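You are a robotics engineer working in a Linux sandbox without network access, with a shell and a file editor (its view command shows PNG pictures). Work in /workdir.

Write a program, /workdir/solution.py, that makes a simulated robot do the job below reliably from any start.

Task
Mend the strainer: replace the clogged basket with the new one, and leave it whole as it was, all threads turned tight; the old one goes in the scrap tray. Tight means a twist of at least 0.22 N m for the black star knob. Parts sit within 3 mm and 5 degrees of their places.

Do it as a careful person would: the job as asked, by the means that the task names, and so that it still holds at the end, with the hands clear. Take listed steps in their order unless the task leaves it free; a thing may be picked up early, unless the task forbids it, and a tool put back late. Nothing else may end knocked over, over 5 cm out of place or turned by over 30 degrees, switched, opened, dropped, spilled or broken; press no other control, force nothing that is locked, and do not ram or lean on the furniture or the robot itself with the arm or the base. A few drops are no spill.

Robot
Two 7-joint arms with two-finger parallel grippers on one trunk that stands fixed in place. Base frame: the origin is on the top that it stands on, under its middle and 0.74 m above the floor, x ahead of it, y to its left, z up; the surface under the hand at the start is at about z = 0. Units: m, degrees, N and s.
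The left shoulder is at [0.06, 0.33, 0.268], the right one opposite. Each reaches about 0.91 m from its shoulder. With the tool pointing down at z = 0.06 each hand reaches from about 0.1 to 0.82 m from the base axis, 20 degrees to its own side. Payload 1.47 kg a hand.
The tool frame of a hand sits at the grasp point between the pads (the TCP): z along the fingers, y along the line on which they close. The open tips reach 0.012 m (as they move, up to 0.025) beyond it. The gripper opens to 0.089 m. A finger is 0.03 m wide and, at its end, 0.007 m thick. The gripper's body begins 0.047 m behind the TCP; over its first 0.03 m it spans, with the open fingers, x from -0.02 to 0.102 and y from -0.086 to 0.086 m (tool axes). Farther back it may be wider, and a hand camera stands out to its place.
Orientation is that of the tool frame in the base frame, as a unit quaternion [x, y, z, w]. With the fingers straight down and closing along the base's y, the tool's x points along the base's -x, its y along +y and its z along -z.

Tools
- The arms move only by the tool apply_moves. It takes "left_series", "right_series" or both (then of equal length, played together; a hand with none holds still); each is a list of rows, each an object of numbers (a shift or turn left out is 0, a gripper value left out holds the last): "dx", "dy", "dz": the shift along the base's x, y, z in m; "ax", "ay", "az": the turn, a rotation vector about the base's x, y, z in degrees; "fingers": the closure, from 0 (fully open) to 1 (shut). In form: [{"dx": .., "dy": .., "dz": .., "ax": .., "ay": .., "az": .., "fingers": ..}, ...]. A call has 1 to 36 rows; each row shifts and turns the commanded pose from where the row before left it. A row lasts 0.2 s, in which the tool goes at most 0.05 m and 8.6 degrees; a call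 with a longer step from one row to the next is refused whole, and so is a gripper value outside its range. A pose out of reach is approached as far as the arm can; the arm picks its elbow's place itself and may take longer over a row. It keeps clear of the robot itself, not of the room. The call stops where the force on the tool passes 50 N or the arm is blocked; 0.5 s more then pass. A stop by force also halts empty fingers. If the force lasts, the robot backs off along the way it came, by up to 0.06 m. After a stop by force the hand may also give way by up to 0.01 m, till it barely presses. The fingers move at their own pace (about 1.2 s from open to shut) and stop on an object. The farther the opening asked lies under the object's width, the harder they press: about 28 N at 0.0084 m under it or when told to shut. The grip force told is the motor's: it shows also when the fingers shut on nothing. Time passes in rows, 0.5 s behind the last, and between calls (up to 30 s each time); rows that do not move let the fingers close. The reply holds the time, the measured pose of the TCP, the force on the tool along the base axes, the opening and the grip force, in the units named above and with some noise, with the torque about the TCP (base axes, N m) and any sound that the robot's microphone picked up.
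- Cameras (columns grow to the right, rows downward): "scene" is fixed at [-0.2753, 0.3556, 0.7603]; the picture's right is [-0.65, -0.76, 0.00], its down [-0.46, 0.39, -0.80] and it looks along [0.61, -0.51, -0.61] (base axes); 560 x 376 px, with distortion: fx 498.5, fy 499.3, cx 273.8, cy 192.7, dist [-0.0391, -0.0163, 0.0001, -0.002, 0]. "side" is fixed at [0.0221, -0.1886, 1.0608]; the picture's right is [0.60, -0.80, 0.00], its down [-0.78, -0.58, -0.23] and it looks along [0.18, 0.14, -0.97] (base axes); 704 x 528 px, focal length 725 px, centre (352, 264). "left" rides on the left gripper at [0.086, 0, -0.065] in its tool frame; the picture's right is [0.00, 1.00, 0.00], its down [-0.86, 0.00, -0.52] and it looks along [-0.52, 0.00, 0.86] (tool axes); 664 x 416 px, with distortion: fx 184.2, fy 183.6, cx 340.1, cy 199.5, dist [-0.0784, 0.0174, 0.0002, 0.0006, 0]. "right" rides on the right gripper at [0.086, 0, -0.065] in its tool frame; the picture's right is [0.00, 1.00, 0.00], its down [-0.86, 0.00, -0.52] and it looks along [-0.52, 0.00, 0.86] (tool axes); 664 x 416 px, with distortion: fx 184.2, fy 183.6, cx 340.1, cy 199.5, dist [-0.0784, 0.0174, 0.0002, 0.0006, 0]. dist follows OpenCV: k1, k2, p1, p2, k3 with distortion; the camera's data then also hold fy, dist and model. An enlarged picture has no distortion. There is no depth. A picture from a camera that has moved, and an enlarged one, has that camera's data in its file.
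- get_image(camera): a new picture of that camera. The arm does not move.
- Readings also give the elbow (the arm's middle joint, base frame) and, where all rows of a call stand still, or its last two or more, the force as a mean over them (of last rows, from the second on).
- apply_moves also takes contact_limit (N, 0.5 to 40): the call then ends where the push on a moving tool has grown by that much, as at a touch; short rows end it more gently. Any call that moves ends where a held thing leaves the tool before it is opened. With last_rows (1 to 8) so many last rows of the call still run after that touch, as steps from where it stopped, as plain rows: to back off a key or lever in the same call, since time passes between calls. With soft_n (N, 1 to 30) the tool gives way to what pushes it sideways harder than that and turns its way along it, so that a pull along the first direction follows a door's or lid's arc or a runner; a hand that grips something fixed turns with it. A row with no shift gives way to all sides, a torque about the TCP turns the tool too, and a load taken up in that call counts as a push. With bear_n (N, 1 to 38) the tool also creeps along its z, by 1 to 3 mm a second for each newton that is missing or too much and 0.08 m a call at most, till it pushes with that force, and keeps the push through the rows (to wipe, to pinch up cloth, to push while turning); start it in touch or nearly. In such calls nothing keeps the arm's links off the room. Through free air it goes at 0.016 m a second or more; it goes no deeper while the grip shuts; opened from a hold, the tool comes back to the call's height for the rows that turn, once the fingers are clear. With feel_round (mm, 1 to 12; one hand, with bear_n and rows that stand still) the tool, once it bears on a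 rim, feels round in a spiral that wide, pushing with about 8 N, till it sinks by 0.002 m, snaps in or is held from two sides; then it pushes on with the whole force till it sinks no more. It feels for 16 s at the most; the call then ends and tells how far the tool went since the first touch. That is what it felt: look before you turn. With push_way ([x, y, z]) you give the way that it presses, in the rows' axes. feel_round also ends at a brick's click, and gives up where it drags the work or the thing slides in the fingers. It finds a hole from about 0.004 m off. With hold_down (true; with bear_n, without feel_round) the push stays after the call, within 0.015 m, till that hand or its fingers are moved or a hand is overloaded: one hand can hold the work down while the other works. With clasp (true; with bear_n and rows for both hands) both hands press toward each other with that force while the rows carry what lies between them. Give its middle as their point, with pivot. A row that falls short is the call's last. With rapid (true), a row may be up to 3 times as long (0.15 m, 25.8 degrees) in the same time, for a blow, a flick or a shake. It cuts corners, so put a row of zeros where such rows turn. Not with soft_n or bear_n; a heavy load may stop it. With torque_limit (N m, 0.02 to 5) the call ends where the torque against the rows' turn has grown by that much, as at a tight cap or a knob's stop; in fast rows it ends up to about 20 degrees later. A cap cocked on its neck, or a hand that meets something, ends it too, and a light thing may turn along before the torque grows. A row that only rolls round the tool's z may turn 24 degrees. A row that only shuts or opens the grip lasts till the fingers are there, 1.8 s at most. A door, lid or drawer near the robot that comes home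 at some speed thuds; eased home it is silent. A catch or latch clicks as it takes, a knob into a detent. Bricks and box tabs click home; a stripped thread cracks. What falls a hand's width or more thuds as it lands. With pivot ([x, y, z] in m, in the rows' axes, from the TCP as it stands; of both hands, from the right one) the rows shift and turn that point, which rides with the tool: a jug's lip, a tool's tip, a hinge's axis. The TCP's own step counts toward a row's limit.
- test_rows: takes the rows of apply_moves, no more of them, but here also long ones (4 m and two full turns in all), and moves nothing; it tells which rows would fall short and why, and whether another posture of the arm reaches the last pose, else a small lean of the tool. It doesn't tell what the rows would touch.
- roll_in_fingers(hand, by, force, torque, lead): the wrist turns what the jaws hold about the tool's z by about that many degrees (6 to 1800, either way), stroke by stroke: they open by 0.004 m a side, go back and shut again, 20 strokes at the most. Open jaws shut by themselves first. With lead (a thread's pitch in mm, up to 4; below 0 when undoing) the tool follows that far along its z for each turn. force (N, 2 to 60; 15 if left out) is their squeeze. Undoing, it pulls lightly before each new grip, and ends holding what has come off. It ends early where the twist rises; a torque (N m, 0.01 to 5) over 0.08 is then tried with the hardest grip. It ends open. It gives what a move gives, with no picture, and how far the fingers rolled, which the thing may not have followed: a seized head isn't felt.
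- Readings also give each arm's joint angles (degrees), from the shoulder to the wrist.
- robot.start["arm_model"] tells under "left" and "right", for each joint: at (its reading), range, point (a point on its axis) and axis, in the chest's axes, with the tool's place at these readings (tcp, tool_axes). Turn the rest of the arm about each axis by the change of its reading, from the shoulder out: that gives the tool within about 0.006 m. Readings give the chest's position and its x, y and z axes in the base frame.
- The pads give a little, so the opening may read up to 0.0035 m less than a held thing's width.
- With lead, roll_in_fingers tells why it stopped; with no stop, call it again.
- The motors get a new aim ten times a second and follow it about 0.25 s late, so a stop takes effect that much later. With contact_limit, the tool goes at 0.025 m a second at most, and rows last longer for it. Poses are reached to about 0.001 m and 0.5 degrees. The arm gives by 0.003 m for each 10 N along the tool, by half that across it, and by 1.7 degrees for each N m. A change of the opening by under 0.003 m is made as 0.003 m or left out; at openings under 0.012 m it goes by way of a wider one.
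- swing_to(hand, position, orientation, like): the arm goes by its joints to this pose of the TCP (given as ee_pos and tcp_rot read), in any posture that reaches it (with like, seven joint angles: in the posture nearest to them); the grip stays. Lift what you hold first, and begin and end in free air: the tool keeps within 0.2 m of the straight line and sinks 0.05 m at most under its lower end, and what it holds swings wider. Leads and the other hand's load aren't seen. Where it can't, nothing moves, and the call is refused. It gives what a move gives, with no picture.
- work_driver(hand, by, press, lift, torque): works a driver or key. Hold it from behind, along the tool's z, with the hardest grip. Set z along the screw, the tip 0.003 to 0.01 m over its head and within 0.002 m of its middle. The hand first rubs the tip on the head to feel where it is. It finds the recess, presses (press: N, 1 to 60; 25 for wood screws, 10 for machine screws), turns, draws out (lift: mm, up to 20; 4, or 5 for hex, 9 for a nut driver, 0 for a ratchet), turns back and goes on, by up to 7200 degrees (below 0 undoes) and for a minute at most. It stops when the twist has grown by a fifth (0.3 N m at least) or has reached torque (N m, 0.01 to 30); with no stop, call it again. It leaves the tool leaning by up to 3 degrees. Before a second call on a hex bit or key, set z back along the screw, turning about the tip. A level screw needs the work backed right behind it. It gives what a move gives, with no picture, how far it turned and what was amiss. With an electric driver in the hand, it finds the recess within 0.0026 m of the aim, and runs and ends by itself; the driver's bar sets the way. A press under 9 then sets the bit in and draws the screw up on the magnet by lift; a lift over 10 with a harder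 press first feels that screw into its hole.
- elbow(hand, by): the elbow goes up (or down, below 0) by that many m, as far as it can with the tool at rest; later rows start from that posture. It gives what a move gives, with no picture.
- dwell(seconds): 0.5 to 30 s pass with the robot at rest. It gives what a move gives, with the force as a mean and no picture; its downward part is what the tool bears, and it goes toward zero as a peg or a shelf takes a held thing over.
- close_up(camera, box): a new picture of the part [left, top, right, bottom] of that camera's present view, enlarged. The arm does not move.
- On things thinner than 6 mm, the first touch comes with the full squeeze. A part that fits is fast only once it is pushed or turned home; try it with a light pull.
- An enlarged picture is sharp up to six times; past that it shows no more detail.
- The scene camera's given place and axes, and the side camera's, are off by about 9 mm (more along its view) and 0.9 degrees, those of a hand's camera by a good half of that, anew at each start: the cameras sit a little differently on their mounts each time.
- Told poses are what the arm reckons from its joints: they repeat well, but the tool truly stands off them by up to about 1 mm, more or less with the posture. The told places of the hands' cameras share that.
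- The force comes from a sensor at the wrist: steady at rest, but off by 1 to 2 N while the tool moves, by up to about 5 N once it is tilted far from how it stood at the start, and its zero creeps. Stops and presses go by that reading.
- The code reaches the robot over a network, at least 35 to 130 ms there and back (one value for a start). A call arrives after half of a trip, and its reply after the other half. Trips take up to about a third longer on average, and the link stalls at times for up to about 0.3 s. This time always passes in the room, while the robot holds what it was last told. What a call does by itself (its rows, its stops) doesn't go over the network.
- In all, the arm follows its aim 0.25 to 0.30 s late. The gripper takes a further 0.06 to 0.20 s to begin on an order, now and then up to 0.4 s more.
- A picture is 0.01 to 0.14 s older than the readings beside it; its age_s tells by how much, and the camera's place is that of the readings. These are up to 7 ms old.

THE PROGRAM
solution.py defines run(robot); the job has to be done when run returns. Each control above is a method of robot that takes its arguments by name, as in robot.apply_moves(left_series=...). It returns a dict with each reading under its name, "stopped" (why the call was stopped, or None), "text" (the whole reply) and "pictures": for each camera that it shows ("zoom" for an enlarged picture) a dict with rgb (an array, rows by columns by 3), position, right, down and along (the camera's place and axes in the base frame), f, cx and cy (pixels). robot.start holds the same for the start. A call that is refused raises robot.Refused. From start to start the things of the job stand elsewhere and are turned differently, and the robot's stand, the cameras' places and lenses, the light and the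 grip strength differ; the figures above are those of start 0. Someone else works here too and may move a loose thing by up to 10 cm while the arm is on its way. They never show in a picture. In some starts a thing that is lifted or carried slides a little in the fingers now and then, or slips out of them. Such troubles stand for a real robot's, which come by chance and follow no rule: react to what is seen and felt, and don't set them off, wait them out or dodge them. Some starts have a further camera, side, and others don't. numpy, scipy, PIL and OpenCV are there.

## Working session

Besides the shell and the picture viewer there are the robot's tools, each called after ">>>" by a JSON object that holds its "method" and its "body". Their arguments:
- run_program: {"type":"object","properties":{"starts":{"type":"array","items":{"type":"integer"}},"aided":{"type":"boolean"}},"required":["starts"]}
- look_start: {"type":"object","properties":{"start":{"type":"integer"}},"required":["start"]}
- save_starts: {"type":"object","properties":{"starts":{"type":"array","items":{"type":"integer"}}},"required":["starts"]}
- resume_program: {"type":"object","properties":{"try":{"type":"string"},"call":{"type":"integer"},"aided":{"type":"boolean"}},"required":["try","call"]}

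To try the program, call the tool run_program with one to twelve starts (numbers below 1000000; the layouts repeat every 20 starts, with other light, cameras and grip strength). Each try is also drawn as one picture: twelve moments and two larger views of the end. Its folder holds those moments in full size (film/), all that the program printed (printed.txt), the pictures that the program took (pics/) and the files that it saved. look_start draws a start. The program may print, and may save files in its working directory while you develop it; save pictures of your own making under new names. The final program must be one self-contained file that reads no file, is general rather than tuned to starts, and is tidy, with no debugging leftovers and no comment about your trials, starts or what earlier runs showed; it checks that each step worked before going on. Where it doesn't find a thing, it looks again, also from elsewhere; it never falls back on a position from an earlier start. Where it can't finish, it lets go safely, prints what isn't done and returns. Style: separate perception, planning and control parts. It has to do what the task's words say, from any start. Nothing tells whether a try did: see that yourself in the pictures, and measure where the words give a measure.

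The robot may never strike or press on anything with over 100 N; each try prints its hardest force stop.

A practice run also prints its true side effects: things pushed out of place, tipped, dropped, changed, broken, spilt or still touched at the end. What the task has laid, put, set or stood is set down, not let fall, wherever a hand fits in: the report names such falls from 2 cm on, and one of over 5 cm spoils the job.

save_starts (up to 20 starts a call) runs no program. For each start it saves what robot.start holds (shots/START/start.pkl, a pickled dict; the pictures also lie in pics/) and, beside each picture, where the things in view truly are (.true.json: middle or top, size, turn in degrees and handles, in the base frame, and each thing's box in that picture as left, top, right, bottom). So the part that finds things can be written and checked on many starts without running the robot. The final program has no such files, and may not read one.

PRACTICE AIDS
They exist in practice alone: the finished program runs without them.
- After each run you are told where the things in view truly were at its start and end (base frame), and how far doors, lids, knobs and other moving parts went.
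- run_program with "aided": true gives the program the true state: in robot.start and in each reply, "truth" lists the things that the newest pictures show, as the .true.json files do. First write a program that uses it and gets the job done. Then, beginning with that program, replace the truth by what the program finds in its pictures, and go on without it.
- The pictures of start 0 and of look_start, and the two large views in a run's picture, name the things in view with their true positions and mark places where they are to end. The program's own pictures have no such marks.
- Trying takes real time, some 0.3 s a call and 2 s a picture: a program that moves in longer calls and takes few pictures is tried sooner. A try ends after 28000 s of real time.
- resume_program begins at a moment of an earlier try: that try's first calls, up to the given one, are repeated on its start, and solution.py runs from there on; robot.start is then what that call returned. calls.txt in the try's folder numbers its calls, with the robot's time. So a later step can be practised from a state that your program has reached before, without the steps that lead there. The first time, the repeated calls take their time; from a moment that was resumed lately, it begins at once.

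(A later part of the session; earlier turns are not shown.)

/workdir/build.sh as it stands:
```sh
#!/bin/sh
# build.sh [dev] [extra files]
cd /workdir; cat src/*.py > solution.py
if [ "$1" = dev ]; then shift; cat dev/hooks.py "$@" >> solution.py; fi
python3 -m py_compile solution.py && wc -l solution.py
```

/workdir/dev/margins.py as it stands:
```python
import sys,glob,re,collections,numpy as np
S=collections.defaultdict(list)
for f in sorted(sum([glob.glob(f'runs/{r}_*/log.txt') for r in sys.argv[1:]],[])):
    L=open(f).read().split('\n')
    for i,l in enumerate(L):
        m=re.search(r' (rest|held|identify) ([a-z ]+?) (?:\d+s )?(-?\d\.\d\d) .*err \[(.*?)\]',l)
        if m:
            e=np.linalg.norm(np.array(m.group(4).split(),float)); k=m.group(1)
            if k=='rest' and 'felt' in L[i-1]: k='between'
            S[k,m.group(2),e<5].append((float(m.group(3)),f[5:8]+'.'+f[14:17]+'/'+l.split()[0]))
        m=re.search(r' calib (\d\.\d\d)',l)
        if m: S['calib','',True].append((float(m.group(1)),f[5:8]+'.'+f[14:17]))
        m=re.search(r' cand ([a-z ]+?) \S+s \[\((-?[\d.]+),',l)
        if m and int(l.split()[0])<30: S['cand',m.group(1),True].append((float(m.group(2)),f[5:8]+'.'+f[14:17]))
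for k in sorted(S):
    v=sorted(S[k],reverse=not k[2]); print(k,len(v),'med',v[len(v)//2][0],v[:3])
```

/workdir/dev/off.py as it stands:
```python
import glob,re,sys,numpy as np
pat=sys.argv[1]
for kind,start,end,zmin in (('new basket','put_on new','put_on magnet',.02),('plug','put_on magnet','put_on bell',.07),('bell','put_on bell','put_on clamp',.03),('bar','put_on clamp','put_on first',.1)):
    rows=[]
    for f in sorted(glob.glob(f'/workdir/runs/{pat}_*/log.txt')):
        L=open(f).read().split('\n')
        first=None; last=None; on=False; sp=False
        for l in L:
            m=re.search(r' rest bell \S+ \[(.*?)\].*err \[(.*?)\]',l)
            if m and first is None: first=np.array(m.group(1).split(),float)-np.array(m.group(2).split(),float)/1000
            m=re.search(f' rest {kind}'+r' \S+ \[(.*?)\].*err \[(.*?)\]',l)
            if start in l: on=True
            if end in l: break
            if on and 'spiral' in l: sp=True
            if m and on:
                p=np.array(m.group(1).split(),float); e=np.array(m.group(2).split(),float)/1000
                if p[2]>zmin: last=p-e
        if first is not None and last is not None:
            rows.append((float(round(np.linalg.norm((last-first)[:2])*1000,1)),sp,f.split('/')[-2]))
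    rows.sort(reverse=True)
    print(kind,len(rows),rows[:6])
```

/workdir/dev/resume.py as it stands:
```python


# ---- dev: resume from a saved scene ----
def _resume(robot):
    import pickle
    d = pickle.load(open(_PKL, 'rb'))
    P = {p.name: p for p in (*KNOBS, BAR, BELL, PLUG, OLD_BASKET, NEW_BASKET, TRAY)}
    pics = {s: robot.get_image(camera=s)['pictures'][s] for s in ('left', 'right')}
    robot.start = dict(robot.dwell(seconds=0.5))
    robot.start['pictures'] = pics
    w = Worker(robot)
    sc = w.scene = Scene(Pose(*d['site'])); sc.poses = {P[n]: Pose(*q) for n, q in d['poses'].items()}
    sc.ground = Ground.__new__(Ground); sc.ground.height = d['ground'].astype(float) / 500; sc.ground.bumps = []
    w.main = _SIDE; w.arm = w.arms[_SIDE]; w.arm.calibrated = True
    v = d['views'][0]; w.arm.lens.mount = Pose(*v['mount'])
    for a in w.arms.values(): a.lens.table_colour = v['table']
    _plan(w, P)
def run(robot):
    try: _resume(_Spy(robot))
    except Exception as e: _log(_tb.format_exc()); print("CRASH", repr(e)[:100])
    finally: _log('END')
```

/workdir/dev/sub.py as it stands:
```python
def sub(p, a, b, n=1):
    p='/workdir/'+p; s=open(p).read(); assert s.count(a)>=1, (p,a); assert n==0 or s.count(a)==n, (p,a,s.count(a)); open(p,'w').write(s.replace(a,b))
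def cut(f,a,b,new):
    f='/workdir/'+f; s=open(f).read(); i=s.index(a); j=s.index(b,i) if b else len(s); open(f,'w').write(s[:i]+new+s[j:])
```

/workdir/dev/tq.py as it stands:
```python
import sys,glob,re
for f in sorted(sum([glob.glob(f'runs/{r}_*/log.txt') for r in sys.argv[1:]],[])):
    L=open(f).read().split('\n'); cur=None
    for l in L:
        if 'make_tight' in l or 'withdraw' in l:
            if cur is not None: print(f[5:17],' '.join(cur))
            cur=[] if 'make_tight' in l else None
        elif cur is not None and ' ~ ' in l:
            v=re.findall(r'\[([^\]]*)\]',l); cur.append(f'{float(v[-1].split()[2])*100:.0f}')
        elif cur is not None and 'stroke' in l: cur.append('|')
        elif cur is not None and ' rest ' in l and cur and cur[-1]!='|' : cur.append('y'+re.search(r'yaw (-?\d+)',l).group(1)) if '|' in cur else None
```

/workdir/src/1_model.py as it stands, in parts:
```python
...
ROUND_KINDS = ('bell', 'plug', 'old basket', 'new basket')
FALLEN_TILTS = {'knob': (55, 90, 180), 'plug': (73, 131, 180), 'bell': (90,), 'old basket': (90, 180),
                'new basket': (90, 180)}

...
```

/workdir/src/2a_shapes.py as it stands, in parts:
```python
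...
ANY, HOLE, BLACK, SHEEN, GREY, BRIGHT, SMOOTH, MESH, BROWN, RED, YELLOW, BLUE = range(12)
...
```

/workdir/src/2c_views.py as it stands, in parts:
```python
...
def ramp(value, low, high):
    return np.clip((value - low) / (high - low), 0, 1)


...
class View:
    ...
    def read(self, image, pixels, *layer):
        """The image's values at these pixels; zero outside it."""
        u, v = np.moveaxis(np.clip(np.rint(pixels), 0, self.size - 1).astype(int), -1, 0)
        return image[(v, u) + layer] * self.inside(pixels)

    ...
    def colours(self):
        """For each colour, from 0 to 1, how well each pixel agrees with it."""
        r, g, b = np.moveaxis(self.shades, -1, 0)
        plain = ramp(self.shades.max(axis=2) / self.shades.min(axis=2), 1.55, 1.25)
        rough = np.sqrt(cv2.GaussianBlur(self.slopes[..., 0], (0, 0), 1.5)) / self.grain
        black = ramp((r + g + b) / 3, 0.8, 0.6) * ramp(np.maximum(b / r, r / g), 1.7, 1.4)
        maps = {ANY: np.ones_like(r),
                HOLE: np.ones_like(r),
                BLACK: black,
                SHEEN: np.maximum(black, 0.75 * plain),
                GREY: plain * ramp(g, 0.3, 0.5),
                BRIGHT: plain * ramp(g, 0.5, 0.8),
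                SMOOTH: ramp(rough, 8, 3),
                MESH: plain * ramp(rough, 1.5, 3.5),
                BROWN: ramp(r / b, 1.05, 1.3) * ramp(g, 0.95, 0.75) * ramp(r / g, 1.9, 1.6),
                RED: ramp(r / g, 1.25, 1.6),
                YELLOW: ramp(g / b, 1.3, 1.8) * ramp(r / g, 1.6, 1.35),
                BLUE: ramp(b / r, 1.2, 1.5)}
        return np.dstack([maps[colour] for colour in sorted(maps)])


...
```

```bash
cd /workdir && python3 - <<'E'
exec(open('/workdir/dev/sub.py').read())
sub('src/2c_views.py','''                BROWN: ramp(r / b, 1.05, 1.3) * ramp(g, 0.95, 0.75) * ramp(r / g, 1.9, 1.6),
''','''                BROWN: ramp(r / b, 1.05, 1.3) * ramp(g, 0.95, 0.75) * np.maximum(ramp(r / g, 1.9, 1.6), pierced),
''')
sub('src/2c_views.py','''MESH: plain * ramp(rough, 1.5, 3.5),''','''MESH: plain * pierced,''')
sub('src/2c_views.py','''        black = ramp((r + g + b)''','''        pierced = ramp(rough, 1.5, 3.5)
        black = ramp((r + g + b)''')
sub('src/1_model.py',"""FALLEN_TILTS = {'knob': (55, 90, 180), 'plug': (73, 131, 180), 'bell': (90,), 'old basket': (90, 180),
                'new basket': (90, 180)}""","""FALLEN_TILTS = {'knob': (55, 90, 180), 'plug': (73, 131, 180), 'bell': (90,), 'old basket': (90,),
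                'new basket': (90, 180)}""")
E
./build.sh dev; awk 'length>120' src/*.py
```

```text
2314 solution.py
```

>>> {"method": "run_program", "body": {"starts": [645,659,660,661,662,663,664,666,667,669,673,677], "aided": true}}

```text
start 645: the program ran to its end; ended at 908 s after 559 calls; force stops 0; side effects: none; picture: runs/039_start645/film.png
truly, at the start (base frame, m): new basket middle [0.244, 0.096, 0.036], turned 46.0 degrees; bell cover middle [0.361, 0.205, 0.098], turned -135.0 degrees; yellow clamp bar middle [0.361, 0.205, 0.158], turned -135.0 degrees; black star knob middle [0.406, 0.25, 0.175], turned -135.0 degrees; black star knob middle [0.315, 0.16, 0.175], turned -135.0 degrees; scrap tray top [0.134, -0.05, 0.004], turned -135.0 degrees; leaflet middle [0.563, 0.019, 0.133], turned -127.0 degrees
truly, at the end (base frame, m): new basket middle [0.36, 0.204, 0.066], turned 90.0 degrees; bell cover middle [0.36, 0.205, 0.098], turned -135.0 degrees; yellow clamp bar middle [0.36, 0.205, 0.158], turned -135.0 degrees; black star knob middle [0.406, 0.25, 0.175], turned 77.0 degrees; black star knob middle [0.315, 0.16, 0.175], turned -161.0 degrees; clogged basket middle [0.132, -0.051, 0.04], turned -135.0 degrees; scrap tray top [0.134, -0.05, 0.004], turned -135.0 degrees
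The strainer is mended, and the clogged basket is in the scrap tray.

start 659: the program ran to its end; ended at 868 s after 574 calls; force stops 0; side effects: none; picture: runs/039_start659/film.png
truly, at the start (base frame, m): new basket middle [0.301, -0.028, 0.036], turned -168.0 degrees; bell cover middle [0.361, 0.205, 0.098], turned -135.0 degrees; yellow clamp bar middle [0.361, 0.205, 0.158], turned -135.0 degrees; black star knob middle [0.406, 0.25, 0.175], turned -135.0 degrees; black star knob middle [0.315, 0.16, 0.175], turned -135.0 degrees; scrap tray top [0.134, -0.05, 0.004], turned -135.0 degrees; red-plugged valve body middle [0.399, 0.506, 0.027], turned -122.0 degrees; leaflet middle [0.669, 0.021, 0.133], turned -121.0 degrees
truly, at the end (base frame, m): new basket middle [0.36, 0.205, 0.066], turned -168.0 degrees; magnet plug middle [0.361, 0.205, 0.106], turned -135.0 degrees; bell cover middle [0.36, 0.205, 0.098], turned -105.0 degrees; yellow clamp bar middle [0.361, 0.205, 0.158], turned -135.0 degrees; black star knob middle [0.406, 0.25, 0.175], turned 78.0 degrees; black star knob middle [0.315, 0.16, 0.175], turned 78.0 degrees; clogged basket middle [0.134, -0.049, 0.04], turned -150.0 degrees; scrap tray top [0.134, -0.05, 0.004], turned -135.0 degrees
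The strainer is mended, and the clogged basket is in the scrap tray.

start 660: the program ran to its end; ended at 1013 s after 629 calls; force stops 0; side effects: none; picture: runs/039_start660/film.png
truly, at the start (base frame, m): new basket middle [0.293, 0.031, 0.036], turned 72.0 degrees; bell cover middle [0.148, 0.007, 0.098], turned -45.0 degrees; yellow clamp bar middle [0.148, 0.007, 0.158], turned -45.0 degrees; black star knob middle [0.103, 0.052, 0.175], turned -45.0 degrees; black star knob middle [0.194, -0.038, 0.175], turned -45.0 degrees; scrap tray top [0.403, -0.219, 0.004], turned -45.0 degrees; leaflet middle [0.417, 0.198, 0.133], turned -63.0 degrees; scrap tray middle [0.403, -0.219, 0.02], turned -45.0 degrees
truly, at the end (base frame, m): new basket middle [0.149, 0.007, 0.066], turned -92.0 degrees; bell cover middle [0.148, 0.008, 0.098], turned -45.0 degrees; yellow clamp bar middle [0.149, 0.007, 0.158], turned -44.0 degrees; black star knob middle [0.103, 0.052, 0.175], turned 48.0 degrees; black star knob middle [0.194, -0.038, 0.175], turned 168.0 degrees; clogged basket middle [0.404, -0.219, 0.04], turned -45.0 degrees; scrap tray top [0.403, -0.219, 0.004], turned -45.0 degrees; scrap tray middle [0.403, -0.219, 0.02], turned -45.0 degrees
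The strainer is mended, and the clogged basket is in the scrap tray.

start 661: the program ran to its end; ended at 1106 s after 702 calls; force stops 0; side effects: none; picture: runs/039_start661/film.png
truly, at the start (base frame, m): new basket middle [0.151, -0.197, 0.036], turned 54.0 degrees; bell cover middle [0.26, -0.15, 0.098], turned -90.0 degrees; yellow clamp bar middle [0.26, -0.15, 0.158], turned -90.0 degrees; black star knob middle [0.26, -0.086, 0.175], turned -90.0 degrees; black star knob middle [0.26, -0.214, 0.175], turned -90.0 degrees; scrap tray top [0.28, -0.49, 0.004], turned -90.0 degrees; scrap tray middle [0.28, -0.49, 0.02], turned -90.0 degrees; leaflet middle [0.513, -0.054, 0.133], turned -92.0 degrees
truly, at the end (base frame, m): new basket middle [0.26, -0.15, 0.066], turned 67.0 degrees; bell cover middle [0.26, -0.151, 0.098], turned -90.0 degrees; yellow clamp bar middle [0.26, -0.15, 0.158], turned -90.0 degrees; black star knob middle [0.26, -0.086, 0.175], turned 117.0 degrees; black star knob middle [0.26, -0.214, 0.175], turned 66.0 degrees; clogged basket middle [0.28, -0.49, 0.04], turned -120.0 degrees; scrap tray top [0.28, -0.49, 0.004], turned -90.0 degrees
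The strainer is mended, and the clogged basket is in the scrap tray.

start 662: the program ran to its end; ended at 962 s after 626 calls; force stops 0; side effects: none; picture: runs/039_start662/film.png
truly, at the start (base frame, m): new basket middle [0.218, -0.002, 0.036], turned -47.0 degrees; bell cover middle [0.31, -0.1, 0.098], turned -90.0 degrees; yellow clamp bar middle [0.31, -0.1, 0.158], turned -90.0 degrees; black star knob middle [0.31, -0.036, 0.175], turned -90.0 degrees; black star knob middle [0.31, -0.164, 0.175], turned -90.0 degrees; scrap tray top [0.33, -0.44, 0.004], turned -90.0 degrees; scrap tray middle [0.33, -0.44, 0.02], turned -90.0 degrees; leaflet middle [0.583, -0.138, 0.133], turned -82.0 degrees
truly, at the end (base frame, m): new basket middle [0.311, -0.099, 0.066], turned -122.0 degrees; bell cover middle [0.311, -0.099, 0.098], turned -86.0 degrees; yellow clamp bar middle [0.311, -0.1, 0.158], turned -90.0 degrees; black star knob middle [0.31, -0.036, 0.175], turned 108.0 degrees; black star knob middle [0.31, -0.164, 0.175], turned 124.0 degrees; clogged basket middle [0.33, -0.44, 0.04], turned -90.0 degrees; scrap tray top [0.33, -0.44, 0.004], turned -90.0 degrees; scrap tray middle [0.33, -0.44, 0.02], turned -90.0 degrees; leaflet middle [0.583, -0.138, 0.133], turned -82.0 degrees
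The strainer is mended, and the clogged basket is in the scrap tray.

start 663: the program ran to its end; ended at 963 s after 631 calls; force stops 0; side effects: none; picture: runs/039_start663/film.png
truly, at the start (base frame, m): new basket middle [0.199, -0.241, 0.036], turned -33.0 degrees; bell cover middle [0.26, -0.05, 0.098], turned -90.0 degrees; yellow clamp bar middle [0.26, -0.05, 0.158], turned -90.0 degrees; black star knob middle [0.26, 0.014, 0.175], turned -90.0 degrees; black star knob middle [0.26, -0.114, 0.175], turned -90.0 degrees; scrap tray top [0.28, -0.39, 0.004], turned -90.0 degrees; leaflet middle [0.502, -0.025, 0.133], turned -79.0 degrees; scrap tray middle [0.28, -0.39, 0.02], turned -90.0 degrees
truly, at the end (base frame, m): new basket middle [0.26, -0.05, 0.066], turned -120.0 degrees; bell cover middle [0.259, -0.049, 0.098], turned -90.0 degrees; yellow clamp bar middle [0.26, -0.049, 0.158], turned -90.0 degrees; black star knob middle [0.26, 0.014, 0.175], turned 123.0 degrees; black star knob middle [0.26, -0.114, 0.175], turned 123.0 degrees; clogged basket middle [0.28, -0.39, 0.04], turned 60.0 degrees; scrap tray top [0.28, -0.39, 0.004], turned -90.0 degrees; scrap tray middle [0.28, -0.39, 0.02], turned -90.0 degrees
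The strainer is mended, and the clogged basket is in the scrap tray.

start 664: the program ran to its end; ended at 891 s after 585 calls; force stops 0; side effects: none; picture: runs/039_start664/film.png
truly, at the start (base frame, m): new basket middle [0.502, 0.174, 0.036], turned 94.0 degrees; bell cover middle [0.5, -0.01, 0.098], turned 180.0 degrees; yellow clamp bar middle [0.5, -0.01, 0.158], turned 180.0 degrees; black star knob middle [0.564, -0.01, 0.175], turned -180.0 degrees; black star knob middle [0.436, -0.01, 0.175], turned -180.0 degrees; scrap tray top [0.16, -0.03, 0.004], turned 180.0 degrees; leaflet middle [0.514, -0.257, 0.076], turned 161.0 degrees
truly, at the end (base frame, m): new basket middle [0.5, -0.01, 0.066], turned 143.0 degrees; bell cover middle [0.501, -0.009, 0.098], turned -179.0 degrees; yellow clamp bar middle [0.5, -0.01, 0.158], turned -180.0 degrees; black star knob middle [0.564, -0.01, 0.175], turned 43.0 degrees; black star knob middle [0.436, -0.01, 0.175], turned 37.0 degrees; clogged basket middle [0.158, -0.037, 0.04], turned 165.0 degrees; scrap tray top [0.16, -0.03, 0.004], turned 180.0 degrees; leaflet middle [0.514, -0.257, 0.076], turned 161.0 degrees
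The strainer is mended, and the clogged basket is in the scrap tray.

start 666: the program ran to its end; ended at 990 s after 637 calls; force stops 0; side effects: none; picture: runs/039_start666/film.png
truly, at the start (base frame, m): new basket middle [0.31, 0.041, 0.036], turned -107.0 degrees; bell cover middle [0.148, 0.007, 0.098], turned -45.0 degrees; yellow clamp bar middle [0.148, 0.007, 0.158], turned -45.0 degrees; black star knob middle [0.103, 0.052, 0.175], turned -45.0 degrees; black star knob middle [0.194, -0.038, 0.175], turned -45.0 degrees; scrap tray top [0.366, -0.137, 0.004], turned 115.0 degrees; scrap tray middle [0.366, -0.137, 0.02], turned 115.0 degrees; leaflet middle [0.347, 0.332, 0.133], turned -47.0 degrees
truly, at the end (base frame, m): new basket middle [0.149, 0.008, 0.066], turned -106.0 degrees; bell cover middle [0.15, 0.008, 0.098], turned -45.0 degrees; yellow clamp bar middle [0.148, 0.008, 0.158], turned -45.0 degrees; black star knob middle [0.103, 0.052, 0.175], turned 48.0 degrees; black star knob middle [0.194, -0.038, 0.175], turned 168.0 degrees; clogged basket middle [0.366, -0.138, 0.04], turned -45.0 degrees; scrap tray top [0.366, -0.137, 0.004], turned 115.0 degrees; scrap tray middle [0.366, -0.137, 0.02], turned 115.0 degrees
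The strainer is mended, and the clogged basket is in the scrap tray.

start 667: the program ran to its end; ended at 996 s after 617 calls; force stops 0; side effects: none; picture: runs/039_start667/film.png
truly, at the start (base frame, m): new basket middle [0.186, -0.146, 0.036], turned 99.0 degrees; bell cover middle [0.31, -0.1, 0.098], turned -90.0 degrees; yellow clamp bar middle [0.31, -0.1, 0.158], turned -90.0 degrees; black star knob middle [0.31, -0.036, 0.175], turned -90.0 degrees; black star knob middle [0.31, -0.164, 0.175], turned -90.0 degrees; scrap tray top [0.33, -0.44, 0.004], turned -90.0 degrees; leaflet middle [0.522, 0.015, 0.133], turned -90.0 degrees
truly, at the end (base frame, m): new basket middle [0.31, -0.099, 0.066], turned 90.0 degrees; bell cover middle [0.31, -0.1, 0.098], turned -89.0 degrees; yellow clamp bar middle [0.31, -0.1, 0.158], turned -90.0 degrees; black star knob middle [0.31, -0.036, 0.175], turned 122.0 degrees; black star knob middle [0.31, -0.164, 0.175], turned 3.0 degrees; clogged basket middle [0.33, -0.439, 0.04], turned -90.0 degrees; scrap tray top [0.33, -0.44, 0.004], turned -90.0 degrees; scrap tray middle [0.33, -0.44, 0.02], turned -90.0 degrees
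The strainer is mended, and the clogged basket is in the scrap tray.

start 669: the program ran to its end; ended at 1053 s after 691 calls; force stops 0; side effects: none; picture: runs/039_start669/film.png
truly, at the start (base frame, m): new basket middle [0.004, -0.223, 0.036], turned 40.0 degrees; bell cover middle [0.21, -0.1, 0.098], turned -90.0 degrees; yellow clamp bar middle [0.21, -0.1, 0.158], turned -90.0 degrees; black star knob middle [0.21, -0.036, 0.175], turned -90.0 degrees; black star knob middle [0.21, -0.164, 0.175], turned -90.0 degrees; scrap tray top [0.26, -0.338, 0.004], turned -23.0 degrees; scrap tray middle [0.26, -0.338, 0.02], turned -23.0 degrees; leaflet middle [0.535, -0.109, 0.133], turned -100.0 degrees
truly, at the end (base frame, m): new basket middle [0.209, -0.1, 0.066], turned 70.0 degrees; bell cover middle [0.21, -0.1, 0.098], turned -90.0 degrees; yellow clamp bar middle [0.21, -0.1, 0.158], turned -90.0 degrees; black star knob middle [0.21, -0.036, 0.175], turned 123.0 degrees; black star knob middle [0.21, -0.164, 0.175], turned 125.0 degrees; clogged basket middle [0.296, -0.332, 0.04], turned -90.0 degrees; scrap tray top [0.26, -0.338, 0.004], turned -23.0 degrees
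The strainer is mended, and the clogged basket is in the scrap tray.

start 673: the program ran to its end; ended at 907 s after 579 calls; force stops 0; side effects: none; picture: runs/039_start673/film.png
truly, at the start (base frame, m): new basket middle [0.701, 0.107, 0.036], turned 78.0 degrees; bell cover middle [0.5, 0.01, 0.098], turned 0.0 degrees; yellow clamp bar middle [0.5, 0.01, 0.158], turned 0.0 degrees; black star knob middle [0.436, 0.01, 0.175], turned 0.0 degrees; black star knob middle [0.564, 0.01, 0.175], turned 0.0 degrees; scrap tray top [0.84, 0.03, 0.004], turned 0.0 degrees; leaflet middle [0.444, 0.36, 0.133], turned -10.0 degrees; red-plugged valve body middle [0.26, -0.176, 0.027], turned 13.0 degrees
truly, at the end (base frame, m): new basket middle [0.501, 0.01, 0.066], turned 92.0 degrees; bell cover middle [0.499, 0.01, 0.098], turned 0.0 degrees; yellow clamp bar middle [0.501, 0.009, 0.158], turned 0.0 degrees; black star knob middle [0.436, 0.01, 0.175], turned -31.0 degrees; black star knob middle [0.564, 0.01, 0.175], turned -146.0 degrees; clogged basket middle [0.811, 0.038, 0.04], turned -135.0 degrees; scrap tray top [0.84, 0.03, 0.004], turned 0.0 degrees; leaflet middle [0.444, 0.36, 0.133], turned -10.0 degrees
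The strainer is mended, and the clogged basket is in the scrap tray.

start 677: the program ran to its end; ended at 953 s after 628 calls; force stops 0; side effects: none; picture: runs/039_start677/film.png
truly, at the start (base frame, m): new basket middle [0.673, -0.096, 0.036], turned 16.0 degrees; bell cover middle [0.5, 0.01, 0.098], turned 0.0 degrees; yellow clamp bar middle [0.5, 0.01, 0.158], turned 0.0 degrees; black star knob middle [0.436, 0.01, 0.175], turned 0.0 degrees; black star knob middle [0.564, 0.01, 0.175], turned 0.0 degrees; scrap tray top [0.84, 0.03, 0.004], turned 0.0 degrees; leaflet middle [0.574, 0.353, 0.133], turned -3.0 degrees
truly, at the end (base frame, m): new basket middle [0.5, 0.011, 0.066], turned 61.0 degrees; magnet plug middle [0.501, 0.01, 0.106], turned 0.0 degrees; bell cover middle [0.5, 0.01, 0.098], turned 0.0 degrees; yellow clamp bar middle [0.5, 0.01, 0.158], turned 0.0 degrees; black star knob middle [0.436, 0.01, 0.175], turned -24.0 degrees; black star knob middle [0.564, 0.01, 0.175], turned -147.0 degrees; clogged basket middle [0.809, 0.04, 0.04], turned -60.0 degrees; scrap tray top [0.84, 0.03, 0.004], turned 0.0 degrees; red-plugged valve body middle [0.26, -0.176, 0.027], turned 13.0 degrees
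The strainer is mended, and the clogged basket is in the scrap tray.
```

```bash
cd /workdir; rm -rf keep/src_039; cp -r src keep/src_039; grep -H '!!\|REFUSED\|blocked\|thud' runs/039*/log.txt | cut -c1-190; OMP_NUM_THREADS=1 python3 dev/margins.py 039 2>&1 | tail -30; python3 dev/off.py 039 | tail -14; python3 dev/tq.py 039 | tail -26
```

```text
runs/039_start659/log.txt: 335  510.5    !! Lost the bell cover was not where it should be
runs/039_start661/log.txt: 354  558.7    !! Lost the new basket was not where it should be
runs/039_start661/log.txt: 459  709.8     REFUSED swing_to it found no way there; nothing moved
runs/039_start662/log.txt: 213  356.5      !! Lost the bell cover was not where it should be
runs/039_start662/log.txt: 371  561.4      !! Lost the bell cover was not where it should be
runs/039_start664/log.txt: 322  503.1      !! Lost the magnet plug was not where it should be
runs/039_start667/log.txt: 426  674.2     !! Lost the first knob was not where it should be
('between', 'bell', np.True_) 26 med 0.58 [(0.46, '039.662/368'), (0.49, '039.661/481'), (0.49, '039.662/401')]
('between', 'knob', np.False_) 1 med 0.04 [(0.04, '039.667/426')]
('between', 'knob', np.True_) 72 med 0.63 [(0.53, '039.667/513'), (0.55, '039.663/530'), (0.55, '039.677/460')]
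('between', 'new basket', np.True_) 16 med 0.64 [(0.5, '039.661/391'), (0.6, '039.663/336'), (0.6, '039.663/365')]
('between', 'old basket', np.True_) 16 med 0.76 [(0.49, '039.677/314'), (0.64, '039.663/308'), (0.71, '039.666/311')]
('between', 'plug', np.True_) 25 med 0.58 [(0.33, '039.666/282'), (0.38, '039.660/278'), (0.39, '039.677/241')]
('calib', '', True) 15 med 0.66 [(0.6, '039.669'), (0.61, '039.666'), (0.62, '039.661')]
('cand', 'new basket', True) 24 med 0.51 [(0.36, '039.645'), (0.36, '039.659'), (0.38, '039.662')]
('cand', 'strainer', True) 12 med 0.29 [(0.22, '039.645'), (0.23, '039.666'), (0.26, '039.662')]
('cand', 'tray', True) 24 med 0.67 [(0.48, '039.664'), (0.54, '039.664'), (0.58, '039.673')]
('held', 'bar', np.True_) 24 med 0.84 [(0.65, '039.659/388'), (0.74, '039.662/436'), (0.76, '039.663/451')]
('held', 'bell', np.True_) 25 med 0.58 [(0.5, '039.666/404'), (0.52, '039.661/232'), (0.53, '039.666/262')]
('held', 'knob', np.True_) 52 med 0.56 [(0.48, '039.662/528'), (0.51, '039.662/465'), (0.51, '039.666/465')]
('held', 'new basket', np.True_) 16 med 0.58 [(0.45, '039.661/398'), (0.53, '039.666/346'), (0.54, '039.667/325')]
('held', 'old basket', np.True_) 17 med 0.78 [(0.52, '039.677/322'), (0.72, '039.673/297'), (0.73, '039.663/287')]
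('held', 'plug', np.True_) 24 med 0.44 [(0.36, '039.662/349'), (0.38, '039.645/330'), (0.39, '039.659/236')]
('identify', 'bell', np.True_) 2 med 0.73 [(0.7, '039.662/391'), (0.73, '039.659/348')]
('identify', 'knob', np.True_) 1 med 0.58 [(0.58, '039.667/445')]
('identify', 'new basket', np.True_) 1 med 0.63 [(0.63, '039.661/375')]
('identify', 'plug', np.True_) 1 med 0.95 [(0.95, '039.664/340')]
('rest', 'bar', np.True_) 48 med 0.85 [(0.8, '039.645/175'), (0.81, '039.666/443'), (0.82, '039.666/222')]
('rest', 'bell', np.False_) 1 med 0.06 [(0.06, '039.659/335')]
('rest', 'bell', np.True_) 50 med 0.69 [(0.55, '039.673/224'), (0.56, '039.673/368'), (0.57, '039.667/223')]
('rest', 'knob', np.True_) 145 med 0.67 [(0.54, '039.661/649'), (0.57, '039.669/659'), (0.59, '039.666/579')]
('rest', 'new basket', np.False_) 1 med 0.04 [(0.04, '039.661/354')]
('rest', 'new basket', np.True_) 32 med 0.65 [(0.43, '039.669/427'), (0.45, '039.661/408'), (0.5, '039.661/385')]
('rest', 'old basket', np.True_) 32 med 0.82 [(0.5, '039.663/302'), (0.5, '039.663/325'), (0.51, '039.677/310')]
('rest', 'plug', np.True_) 49 med 0.82 [(0.62, '039.662/339'), (0.64, '039.662/280'), (0.7, '039.661/472')]
('rest', 'tray', np.False_) 1 med 0.59 [(0.59, '039.664/268')]
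('rest', 'tray', np.True_) 12 med 0.83 [(0.66, '039.661/338'), (0.67, '039.673/296'), (0.7, '039.666/317')]
new basket 12 [(1.4, False, '039_start666'), (1.4, False, '039_start662'), (1.4, False, '039_start645'), (1.0, False, '039_start677'), (1.0, False, '039_start673'), (1.0, False, '039_start669')]
plug 12 [(1.4, False, '039_start666'), (1.0, False, '039_start677'), (1.0, False, '039_start673'), (1.0, False, '039_start669'), (1.0, False, '039_start667'), (1.0, False, '039_start663')]
bell 12 [(2.2, False, '039_start666'), (1.4, False, '039_start664'), (1.4, False, '039_start663'), (1.4, False, '039_start662'), (1.0, False, '039_start673'), (1.0, False, '039_start661')]
bar 12 [(1.4, False, '039_start673'), (1.0, False, '039_start666'), (1.0, False, '039_start663'), (1.0, False, '039_start662'), (1.0, False, '039_start660'), (1.0, False, '039_start645')]
039_start645 | 47 42 41 y79
039_start645 | 13 12 24 31 31 22 14 7 29 32 60 y77
039_start659 | 21 22 26 30 18 18 10 -16 24 33 57 y78
039_start659 | 11 28 20 32 25 22 14 2 41 40 47 y78
039_start660 | 15 18 24 25 32 28 24 17 1 44 37 61 y168
039_start660 | 9 19 16 42 14 61 y108
039_start661 | 9 23 28 30 20 16 8 18 41 53 y66
039_start661 | 31 43 41 y57
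039_start662 | 10 25 36 32 21 15 13 -5 20 38 34 53 y124
039_start662 | 11 17 45 37 41 y167
039_start663 | 11 18 19 27 18 9 2 2 39 60 72 y122
039_start663 | 19 57 53 y-177
039_start664 | 10 26 28 45 46 y157
039_start664 | 13 23 35 49 y104
039_start666 | 14 13 29 33 23 27 14 9 13 34 43 54 y168
039_start666 | 10 18 39 33 43 y108
039_start667 | -1 13 22 43 37 62 y124
039_start667 | 4 4 14 26 25 11 15 9 0 21 53 57 y122
039_start669 | 21 29 30 48 y65
039_start669 | 13 21 37 16 59 y3
039_start673 | 14 12 37 43 52 y89
039_start673 | 10 20 45 37 38 y94
039_start677 | 11 16 17 30 33 27 15 16 7 39 46 y155
039_start677 | 9 22 25 23 44 44 y153
```

>>> {"method": "run_program", "body": {"starts": [665,668,670,671,672,674,675,676,678,679,680,681], "aided": true}}

```text
start 665: the program ran to its end; ended at 918 s after 561 calls; force stops 0; side effects: none; picture: runs/040_start665/film.png
truly, at the start (base frame, m): new basket middle [0.244, 0.096, 0.036], turned 46.0 degrees; bell cover middle [0.361, 0.205, 0.098], turned -135.0 degrees; yellow clamp bar middle [0.361, 0.205, 0.158], turned -135.0 degrees; black star knob middle [0.406, 0.25, 0.175], turned -135.0 degrees; black star knob middle [0.315, 0.16, 0.175], turned -135.0 degrees; scrap tray top [0.134, -0.05, 0.004], turned -135.0 degrees; leaflet middle [0.563, 0.019, 0.133], turned -127.0 degrees; red-plugged valve body middle [0.399, 0.506, 0.027], turned -122.0 degrees
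truly, at the end (base frame, m): new basket middle [0.362, 0.205, 0.066], turned 59.0 degrees; bell cover middle [0.36, 0.204, 0.098], turned -135.0 degrees; yellow clamp bar middle [0.361, 0.205, 0.158], turned -135.0 degrees; black star knob middle [0.406, 0.25, 0.175], turned 77.0 degrees; black star knob middle [0.315, 0.16, 0.175], turned 80.0 degrees; clogged basket middle [0.132, -0.05, 0.04], turned -135.0 degrees; scrap tray top [0.134, -0.05, 0.004], turned -135.0 degrees
The strainer is mended, and the clogged basket is in the scrap tray.

start 668: the program ran to its end; ended at 1035 s after 650 calls; force stops 0; side effects: none; picture: runs/040_start668/film.png
truly, at the start (base frame, m): new basket middle [0.314, -0.295, 0.036], turned 113.0 degrees; bell cover middle [0.31, -0.1, 0.098], turned -90.0 degrees; yellow clamp bar middle [0.31, -0.1, 0.158], turned -90.0 degrees; black star knob middle [0.31, -0.036, 0.175], turned -90.0 degrees; black star knob middle [0.31, -0.164, 0.175], turned -90.0 degrees; scrap tray top [0.33, -0.44, 0.004], turned -90.0 degrees; leaflet middle [0.572, -0.043, 0.133], turned -101.0 degrees; scrap tray middle [0.33, -0.44, 0.02], turned -90.0 degrees
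truly, at the end (base frame, m): new basket middle [0.31, -0.1, 0.066], turned 97.0 degrees; bell cover middle [0.31, -0.099, 0.098], turned -91.0 degrees; yellow clamp bar middle [0.31, -0.101, 0.158], turned -91.0 degrees; black star knob middle [0.31, -0.036, 0.175], turned 126.0 degrees; black star knob middle [0.31, -0.164, 0.175], turned -110.0 degrees; clogged basket middle [0.331, -0.438, 0.04], turned -44.0 degrees; scrap tray top [0.33, -0.44, 0.004], turned -90.0 degrees
The strainer is mended, and the clogged basket is in the scrap tray.

start 670: the program ran to its end; ended at 941 s after 575 calls; force stops 0; side effects: none; picture: runs/040_start670/film.png
truly, at the start (base frame, m): new basket middle [0.483, -0.104, 0.036], turned 118.0 degrees; bell cover middle [0.5, 0.01, 0.098], turned 0.0 degrees; yellow clamp bar middle [0.5, 0.01, 0.158], turned 0.0 degrees; black star knob middle [0.436, 0.01, 0.175], turned 0.0 degrees; black star knob middle [0.564, 0.01, 0.175], turned 0.0 degrees; scrap tray top [0.701, 0.071, 0.004], turned -139.0 degrees; red-plugged valve body middle [0.26, -0.176, 0.027], turned 13.0 degrees; leaflet middle [0.551, 0.355, 0.133], turned -2.0 degrees
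truly, at the end (base frame, m): new basket middle [0.5, 0.009, 0.066], turned 132.0 degrees; bell cover middle [0.5, 0.01, 0.098], turned 0.0 degrees; yellow clamp bar middle [0.501, 0.009, 0.158], turned 0.0 degrees; black star knob middle [0.436, 0.01, 0.175], turned -149.0 degrees; black star knob middle [0.564, 0.01, 0.175], turned -152.0 degrees; clogged basket middle [0.693, 0.08, 0.04], turned 0.0 degrees; scrap tray top [0.701, 0.071, 0.004], turned -139.0 degrees; leaflet middle [0.551, 0.355, 0.133], turned -2.0 degrees
The strainer is mended, and the clogged basket is in the scrap tray.

start 671: the program ran to its end; ended at 918 s after 585 calls; force stops 0; side effects: none; picture: runs/040_start671/film.png
truly, at the start (base frame, m): new basket middle [0.665, -0.04, 0.036], turned 168.0 degrees; bell cover middle [0.5, -0.01, 0.098], turned 180.0 degrees; yellow clamp bar middle [0.5, -0.01, 0.158], turned 180.0 degrees; black star knob middle [0.564, -0.01, 0.175], turned -180.0 degrees; black star knob middle [0.436, -0.01, 0.175], turned -180.0 degrees; scrap tray top [0.16, -0.03, 0.004], turned 180.0 degrees; leaflet middle [0.634, -0.212, 0.133], turned -179.0 degrees; scrap tray middle [0.16, -0.03, 0.02], turned 180.0 degrees
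truly, at the end (base frame, m): new basket middle [0.501, -0.01, 0.066], turned 108.0 degrees; bell cover middle [0.5, -0.01, 0.098], turned 180.0 degrees; yellow clamp bar middle [0.501, -0.01, 0.158], turned 180.0 degrees; black star knob middle [0.564, -0.01, 0.175], turned -29.0 degrees; black star knob middle [0.436, -0.01, 0.175], turned 36.0 degrees; clogged basket middle [0.159, -0.031, 0.04], turned 165.0 degrees; scrap tray top [0.16, -0.03, 0.004], turned 180.0 degrees
The strainer is mended, and the clogged basket is in the scrap tray.

start 672: the program ran to its end; ended at 1093 s after 682 calls; force stops 0; side effects: none; picture: runs/040_start672/film.png
truly, at the start (base frame, m): new basket middle [0.605, 0.138, 0.036], turned -148.0 degrees; bell cover middle [0.5, 0.01, 0.098], turned 0.0 degrees; yellow clamp bar middle [0.5, 0.01, 0.158], turned 0.0 degrees; black star knob middle [0.436, 0.01, 0.175], turned 0.0 degrees; black star knob middle [0.564, 0.01, 0.175], turned 0.0 degrees; scrap tray top [0.758, 0.05, 0.004], turned 97.0 degrees; leaflet middle [0.589, 0.307, 0.133], turned -2.0 degrees
truly, at the end (base frame, m): new basket middle [0.501, 0.01, 0.066], turned -120.0 degrees; magnet plug middle [0.502, 0.01, 0.106], turned 1.0 degrees; bell cover middle [0.501, 0.009, 0.098], turned -5.0 degrees; yellow clamp bar middle [0.501, 0.01, 0.158], turned 0.0 degrees; black star knob middle [0.436, 0.01, 0.175], turned -147.0 degrees; black star knob middle [0.564, 0.01, 0.175], turned -148.0 degrees; clogged basket middle [0.747, 0.047, 0.04], turned -60.0 degrees; scrap tray top [0.758, 0.05, 0.004], turned 97.0 degrees; red-plugged valve body middle [0.26, -0.176, 0.027], turned 13.0 degrees
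The strainer is mended, and the clogged basket is in the scrap tray.

start 674: the program ran to its end; ended at 939 s after 608 calls; force stops 0; side effects: none; picture: runs/040_start674/film.png
truly, at the start (base frame, m): new basket middle [0.298, -0.209, 0.036], turned 161.0 degrees; bell cover middle [0.26, -0.05, 0.098], turned -90.0 degrees; yellow clamp bar middle [0.26, -0.05, 0.158], turned -90.0 degrees; black star knob middle [0.26, 0.014, 0.175], turned -90.0 degrees; black star knob middle [0.26, -0.114, 0.175], turned -90.0 degrees; scrap tray top [0.28, -0.39, 0.004], turned -90.0 degrees; leaflet middle [0.559, -0.091, 0.133], turned -107.0 degrees; scrap tray middle [0.28, -0.39, 0.02], turned -90.0 degrees
truly, at the end (base frame, m): new basket middle [0.26, -0.05, 0.066], turned 180.0 degrees; magnet plug middle [0.26, -0.049, 0.106], turned 33.0 degrees; bell cover middle [0.26, -0.051, 0.098], turned -90.0 degrees; yellow clamp bar middle [0.26, -0.05, 0.158], turned -90.0 degrees; black star knob middle [0.26, 0.014, 0.175], turned 131.0 degrees; black star knob middle [0.26, -0.114, 0.175], turned 127.0 degrees; clogged basket middle [0.301, -0.372, 0.04], turned -135.0 degrees; scrap tray top [0.28, -0.39, 0.004], turned -90.0 degrees
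The strainer is mended, and the clogged basket is in the scrap tray.

start 675: the program ran to its end; ended at 1122 s after 729 calls; force stops 0; side effects: none; picture: runs/040_start675/film.png
truly, at the start (base frame, m): new basket middle [0.399, -0.278, 0.036], turned -68.0 degrees; bell cover middle [0.26, -0.05, 0.098], turned -90.0 degrees; yellow clamp bar middle [0.26, -0.05, 0.158], turned -90.0 degrees; black star knob middle [0.26, 0.014, 0.175], turned -90.0 degrees; black star knob middle [0.26, -0.114, 0.175], turned -90.0 degrees; scrap tray top [0.28, -0.39, 0.004], turned -90.0 degrees; scrap tray middle [0.28, -0.39, 0.02], turned -90.0 degrees; leaflet middle [0.505, 0.064, 0.133], turned -73.0 degrees
truly, at the end (base frame, m): new basket middle [0.26, -0.051, 0.066], turned -144.0 degrees; bell cover middle [0.26, -0.05, 0.098], turned -90.0 degrees; yellow clamp bar middle [0.26, -0.05, 0.158], turned -90.0 degrees; black star knob middle [0.26, 0.014, 0.175], turned 124.0 degrees; black star knob middle [0.26, -0.114, 0.175], turned -116.0 degrees; clogged basket middle [0.283, -0.39, 0.04], turned 60.0 degrees; scrap tray top [0.28, -0.39, 0.004], turned -90.0 degrees; scrap tray middle [0.28, -0.39, 0.02], turned -90.0 degrees
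The strainer is mended, and the clogged basket is in the scrap tray.

start 676: the program ran to its end; ended at 920 s after 565 calls; force stops 0; side effects: none; picture: runs/040_start676/film.png
truly, at the start (base frame, m): new basket middle [0.355, -0.307, 0.036], turned -128.0 degrees; bell cover middle [0.31, -0.1, 0.098], turned -90.0 degrees; yellow clamp bar middle [0.31, -0.1, 0.158], turned -90.0 degrees; black star knob middle [0.31, -0.036, 0.175], turned -90.0 degrees; black star knob middle [0.31, -0.164, 0.175], turned -90.0 degrees; scrap tray top [0.33, -0.44, 0.004], turned -90.0 degrees; scrap tray middle [0.33, -0.44, 0.02], turned -90.0 degrees; leaflet middle [0.545, 0.016, 0.133], turned -102.0 degrees
truly, at the end (base frame, m): new basket middle [0.31, -0.099, 0.066], turned -83.0 degrees; bell cover middle [0.31, -0.1, 0.098], turned -90.0 degrees; yellow clamp bar middle [0.31, -0.101, 0.158], turned -89.0 degrees; black star knob middle [0.31, -0.036, 0.175], turned 120.0 degrees; black star knob middle [0.31, -0.164, 0.175], turned 128.0 degrees; clogged basket middle [0.33, -0.44, 0.04], turned -135.0 degrees; scrap tray top [0.33, -0.44, 0.004], turned -90.0 degrees; scrap tray middle [0.33, -0.44, 0.02], turned -90.0 degrees
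The strainer is mended, and the clogged basket is in the scrap tray.

start 678: the program ran to its end; ended at 899 s after 557 calls; force stops 0; side effects: none; picture: runs/040_start678/film.png
truly, at the start (base frame, m): new basket middle [0.41, -0.129, 0.036], turned 117.0 degrees; bell cover middle [0.26, -0.05, 0.098], turned -90.0 degrees; yellow clamp bar middle [0.26, -0.05, 0.158], turned -90.0 degrees; black star knob middle [0.26, 0.014, 0.175], turned -90.0 degrees; black star knob middle [0.26, -0.114, 0.175], turned -90.0 degrees; scrap tray top [0.283, -0.31, 0.004], turned -20.0 degrees; scrap tray middle [0.283, -0.31, 0.02], turned -20.0 degrees; leaflet middle [0.612, 0.066, 0.133], turned -82.0 degrees
truly, at the end (base frame, m): new basket middle [0.261, -0.051, 0.066], turned 118.0 degrees; bell cover middle [0.26, -0.05, 0.098], turned -90.0 degrees; yellow clamp bar middle [0.26, -0.051, 0.158], turned -90.0 degrees; black star knob middle [0.26, 0.014, 0.175], turned 123.0 degrees; black star knob middle [0.26, -0.114, 0.175], turned 64.0 degrees; clogged basket middle [0.29, -0.291, 0.04], turned -90.0 degrees; scrap tray top [0.283, -0.31, 0.004], turned -20.0 degrees
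The strainer is mended, and the clogged basket is in the scrap tray.

start 679: the program ran to its end; ended at 929 s after 584 calls; force stops 0; side effects: none; picture: runs/040_start679/film.png
truly, at the start (base frame, m): new basket middle [0.301, -0.028, 0.036], turned -168.0 degrees; bell cover middle [0.361, 0.205, 0.098], turned -135.0 degrees; yellow clamp bar middle [0.361, 0.205, 0.158], turned -135.0 degrees; black star knob middle [0.406, 0.25, 0.175], turned -135.0 degrees; black star knob middle [0.315, 0.16, 0.175], turned -135.0 degrees; scrap tray top [0.134, -0.049, 0.004], turned -135.0 degrees; red-plugged valve body middle [0.399, 0.506, 0.027], turned -122.0 degrees; leaflet middle [0.669, 0.021, 0.133], turned -121.0 degrees
truly, at the end (base frame, m): new basket middle [0.36, 0.205, 0.066], turned -108.0 degrees; magnet plug middle [0.36, 0.206, 0.106], turned -90.0 degrees; bell cover middle [0.362, 0.205, 0.098], turned -135.0 degrees; yellow clamp bar middle [0.361, 0.206, 0.158], turned -135.0 degrees; black star knob middle [0.406, 0.25, 0.175], turned 76.0 degrees; black star knob middle [0.315, 0.16, 0.175], turned 81.0 degrees; clogged basket middle [0.135, -0.049, 0.04], turned -105.0 degrees; scrap tray top [0.134, -0.05, 0.004], turned -135.0 degrees
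The strainer is mended, and the clogged basket is in the scrap tray.

start 680: the program ran to its end; ended at 1136 s after 723 calls; force stops 0; side effects: none; picture: runs/040_start680/film.png
truly, at the start (base frame, m): new basket middle [0.293, 0.031, 0.036], turned 72.0 degrees; bell cover middle [0.148, 0.007, 0.098], turned -45.0 degrees; yellow clamp bar middle [0.148, 0.007, 0.158], turned -45.0 degrees; black star knob middle [0.103, 0.052, 0.175], turned -45.0 degrees; black star knob middle [0.194, -0.038, 0.175], turned -45.0 degrees; scrap tray top [0.403, -0.219, 0.004], turned -45.0 degrees; leaflet middle [0.417, 0.198, 0.133], turned -63.0 degrees
truly, at the end (base frame, m): new basket middle [0.148, 0.007, 0.066], turned -92.0 degrees; bell cover middle [0.148, 0.007, 0.098], turned -45.0 degrees; yellow clamp bar middle [0.149, 0.007, 0.158], turned -45.0 degrees; black star knob middle [0.103, 0.052, 0.175], turned -129.0 degrees; black star knob middle [0.194, -0.038, 0.175], turned 170.0 degrees; clogged basket middle [0.404, -0.219, 0.04], turned -46.0 degrees; scrap tray top [0.403, -0.219, 0.004], turned -45.0 degrees; scrap tray middle [0.403, -0.219, 0.02], turned -45.0 degrees
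The strainer is mended, and the clogged basket is in the scrap tray.

start 681: the program ran to its end; ended at 1058 s after 672 calls; force stops 0; side effects: none; picture: runs/040_start681/film.png
truly, at the start (base frame, m): new basket middle [0.151, -0.197, 0.036], turned 54.0 degrees; bell cover middle [0.26, -0.15, 0.098], turned -90.0 degrees; yellow clamp bar middle [0.26, -0.15, 0.158], turned -90.0 degrees; black star knob middle [0.26, -0.086, 0.175], turned -90.0 degrees; black star knob middle [0.26, -0.214, 0.175], turned -90.0 degrees; scrap tray top [0.28, -0.49, 0.004], turned -90.0 degrees; scrap tray middle [0.28, -0.49, 0.02], turned -90.0 degrees; leaflet middle [0.513, -0.054, 0.133], turned -92.0 degrees
truly, at the end (base frame, m): new basket middle [0.261, -0.151, 0.066], turned -152.0 degrees; bell cover middle [0.261, -0.149, 0.098], turned -90.0 degrees; yellow clamp bar middle [0.261, -0.149, 0.158], turned -90.0 degrees; black star knob middle [0.26, -0.086, 0.175], turned 117.0 degrees; black star knob middle [0.26, -0.214, 0.175], turned 64.0 degrees; clogged basket middle [0.3, -0.503, 0.04], turned -30.0 degrees; scrap tray top [0.28, -0.49, 0.004], turned -90.0 degrees
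The strainer is mended, and the clogged basket is in the scrap tray.
```

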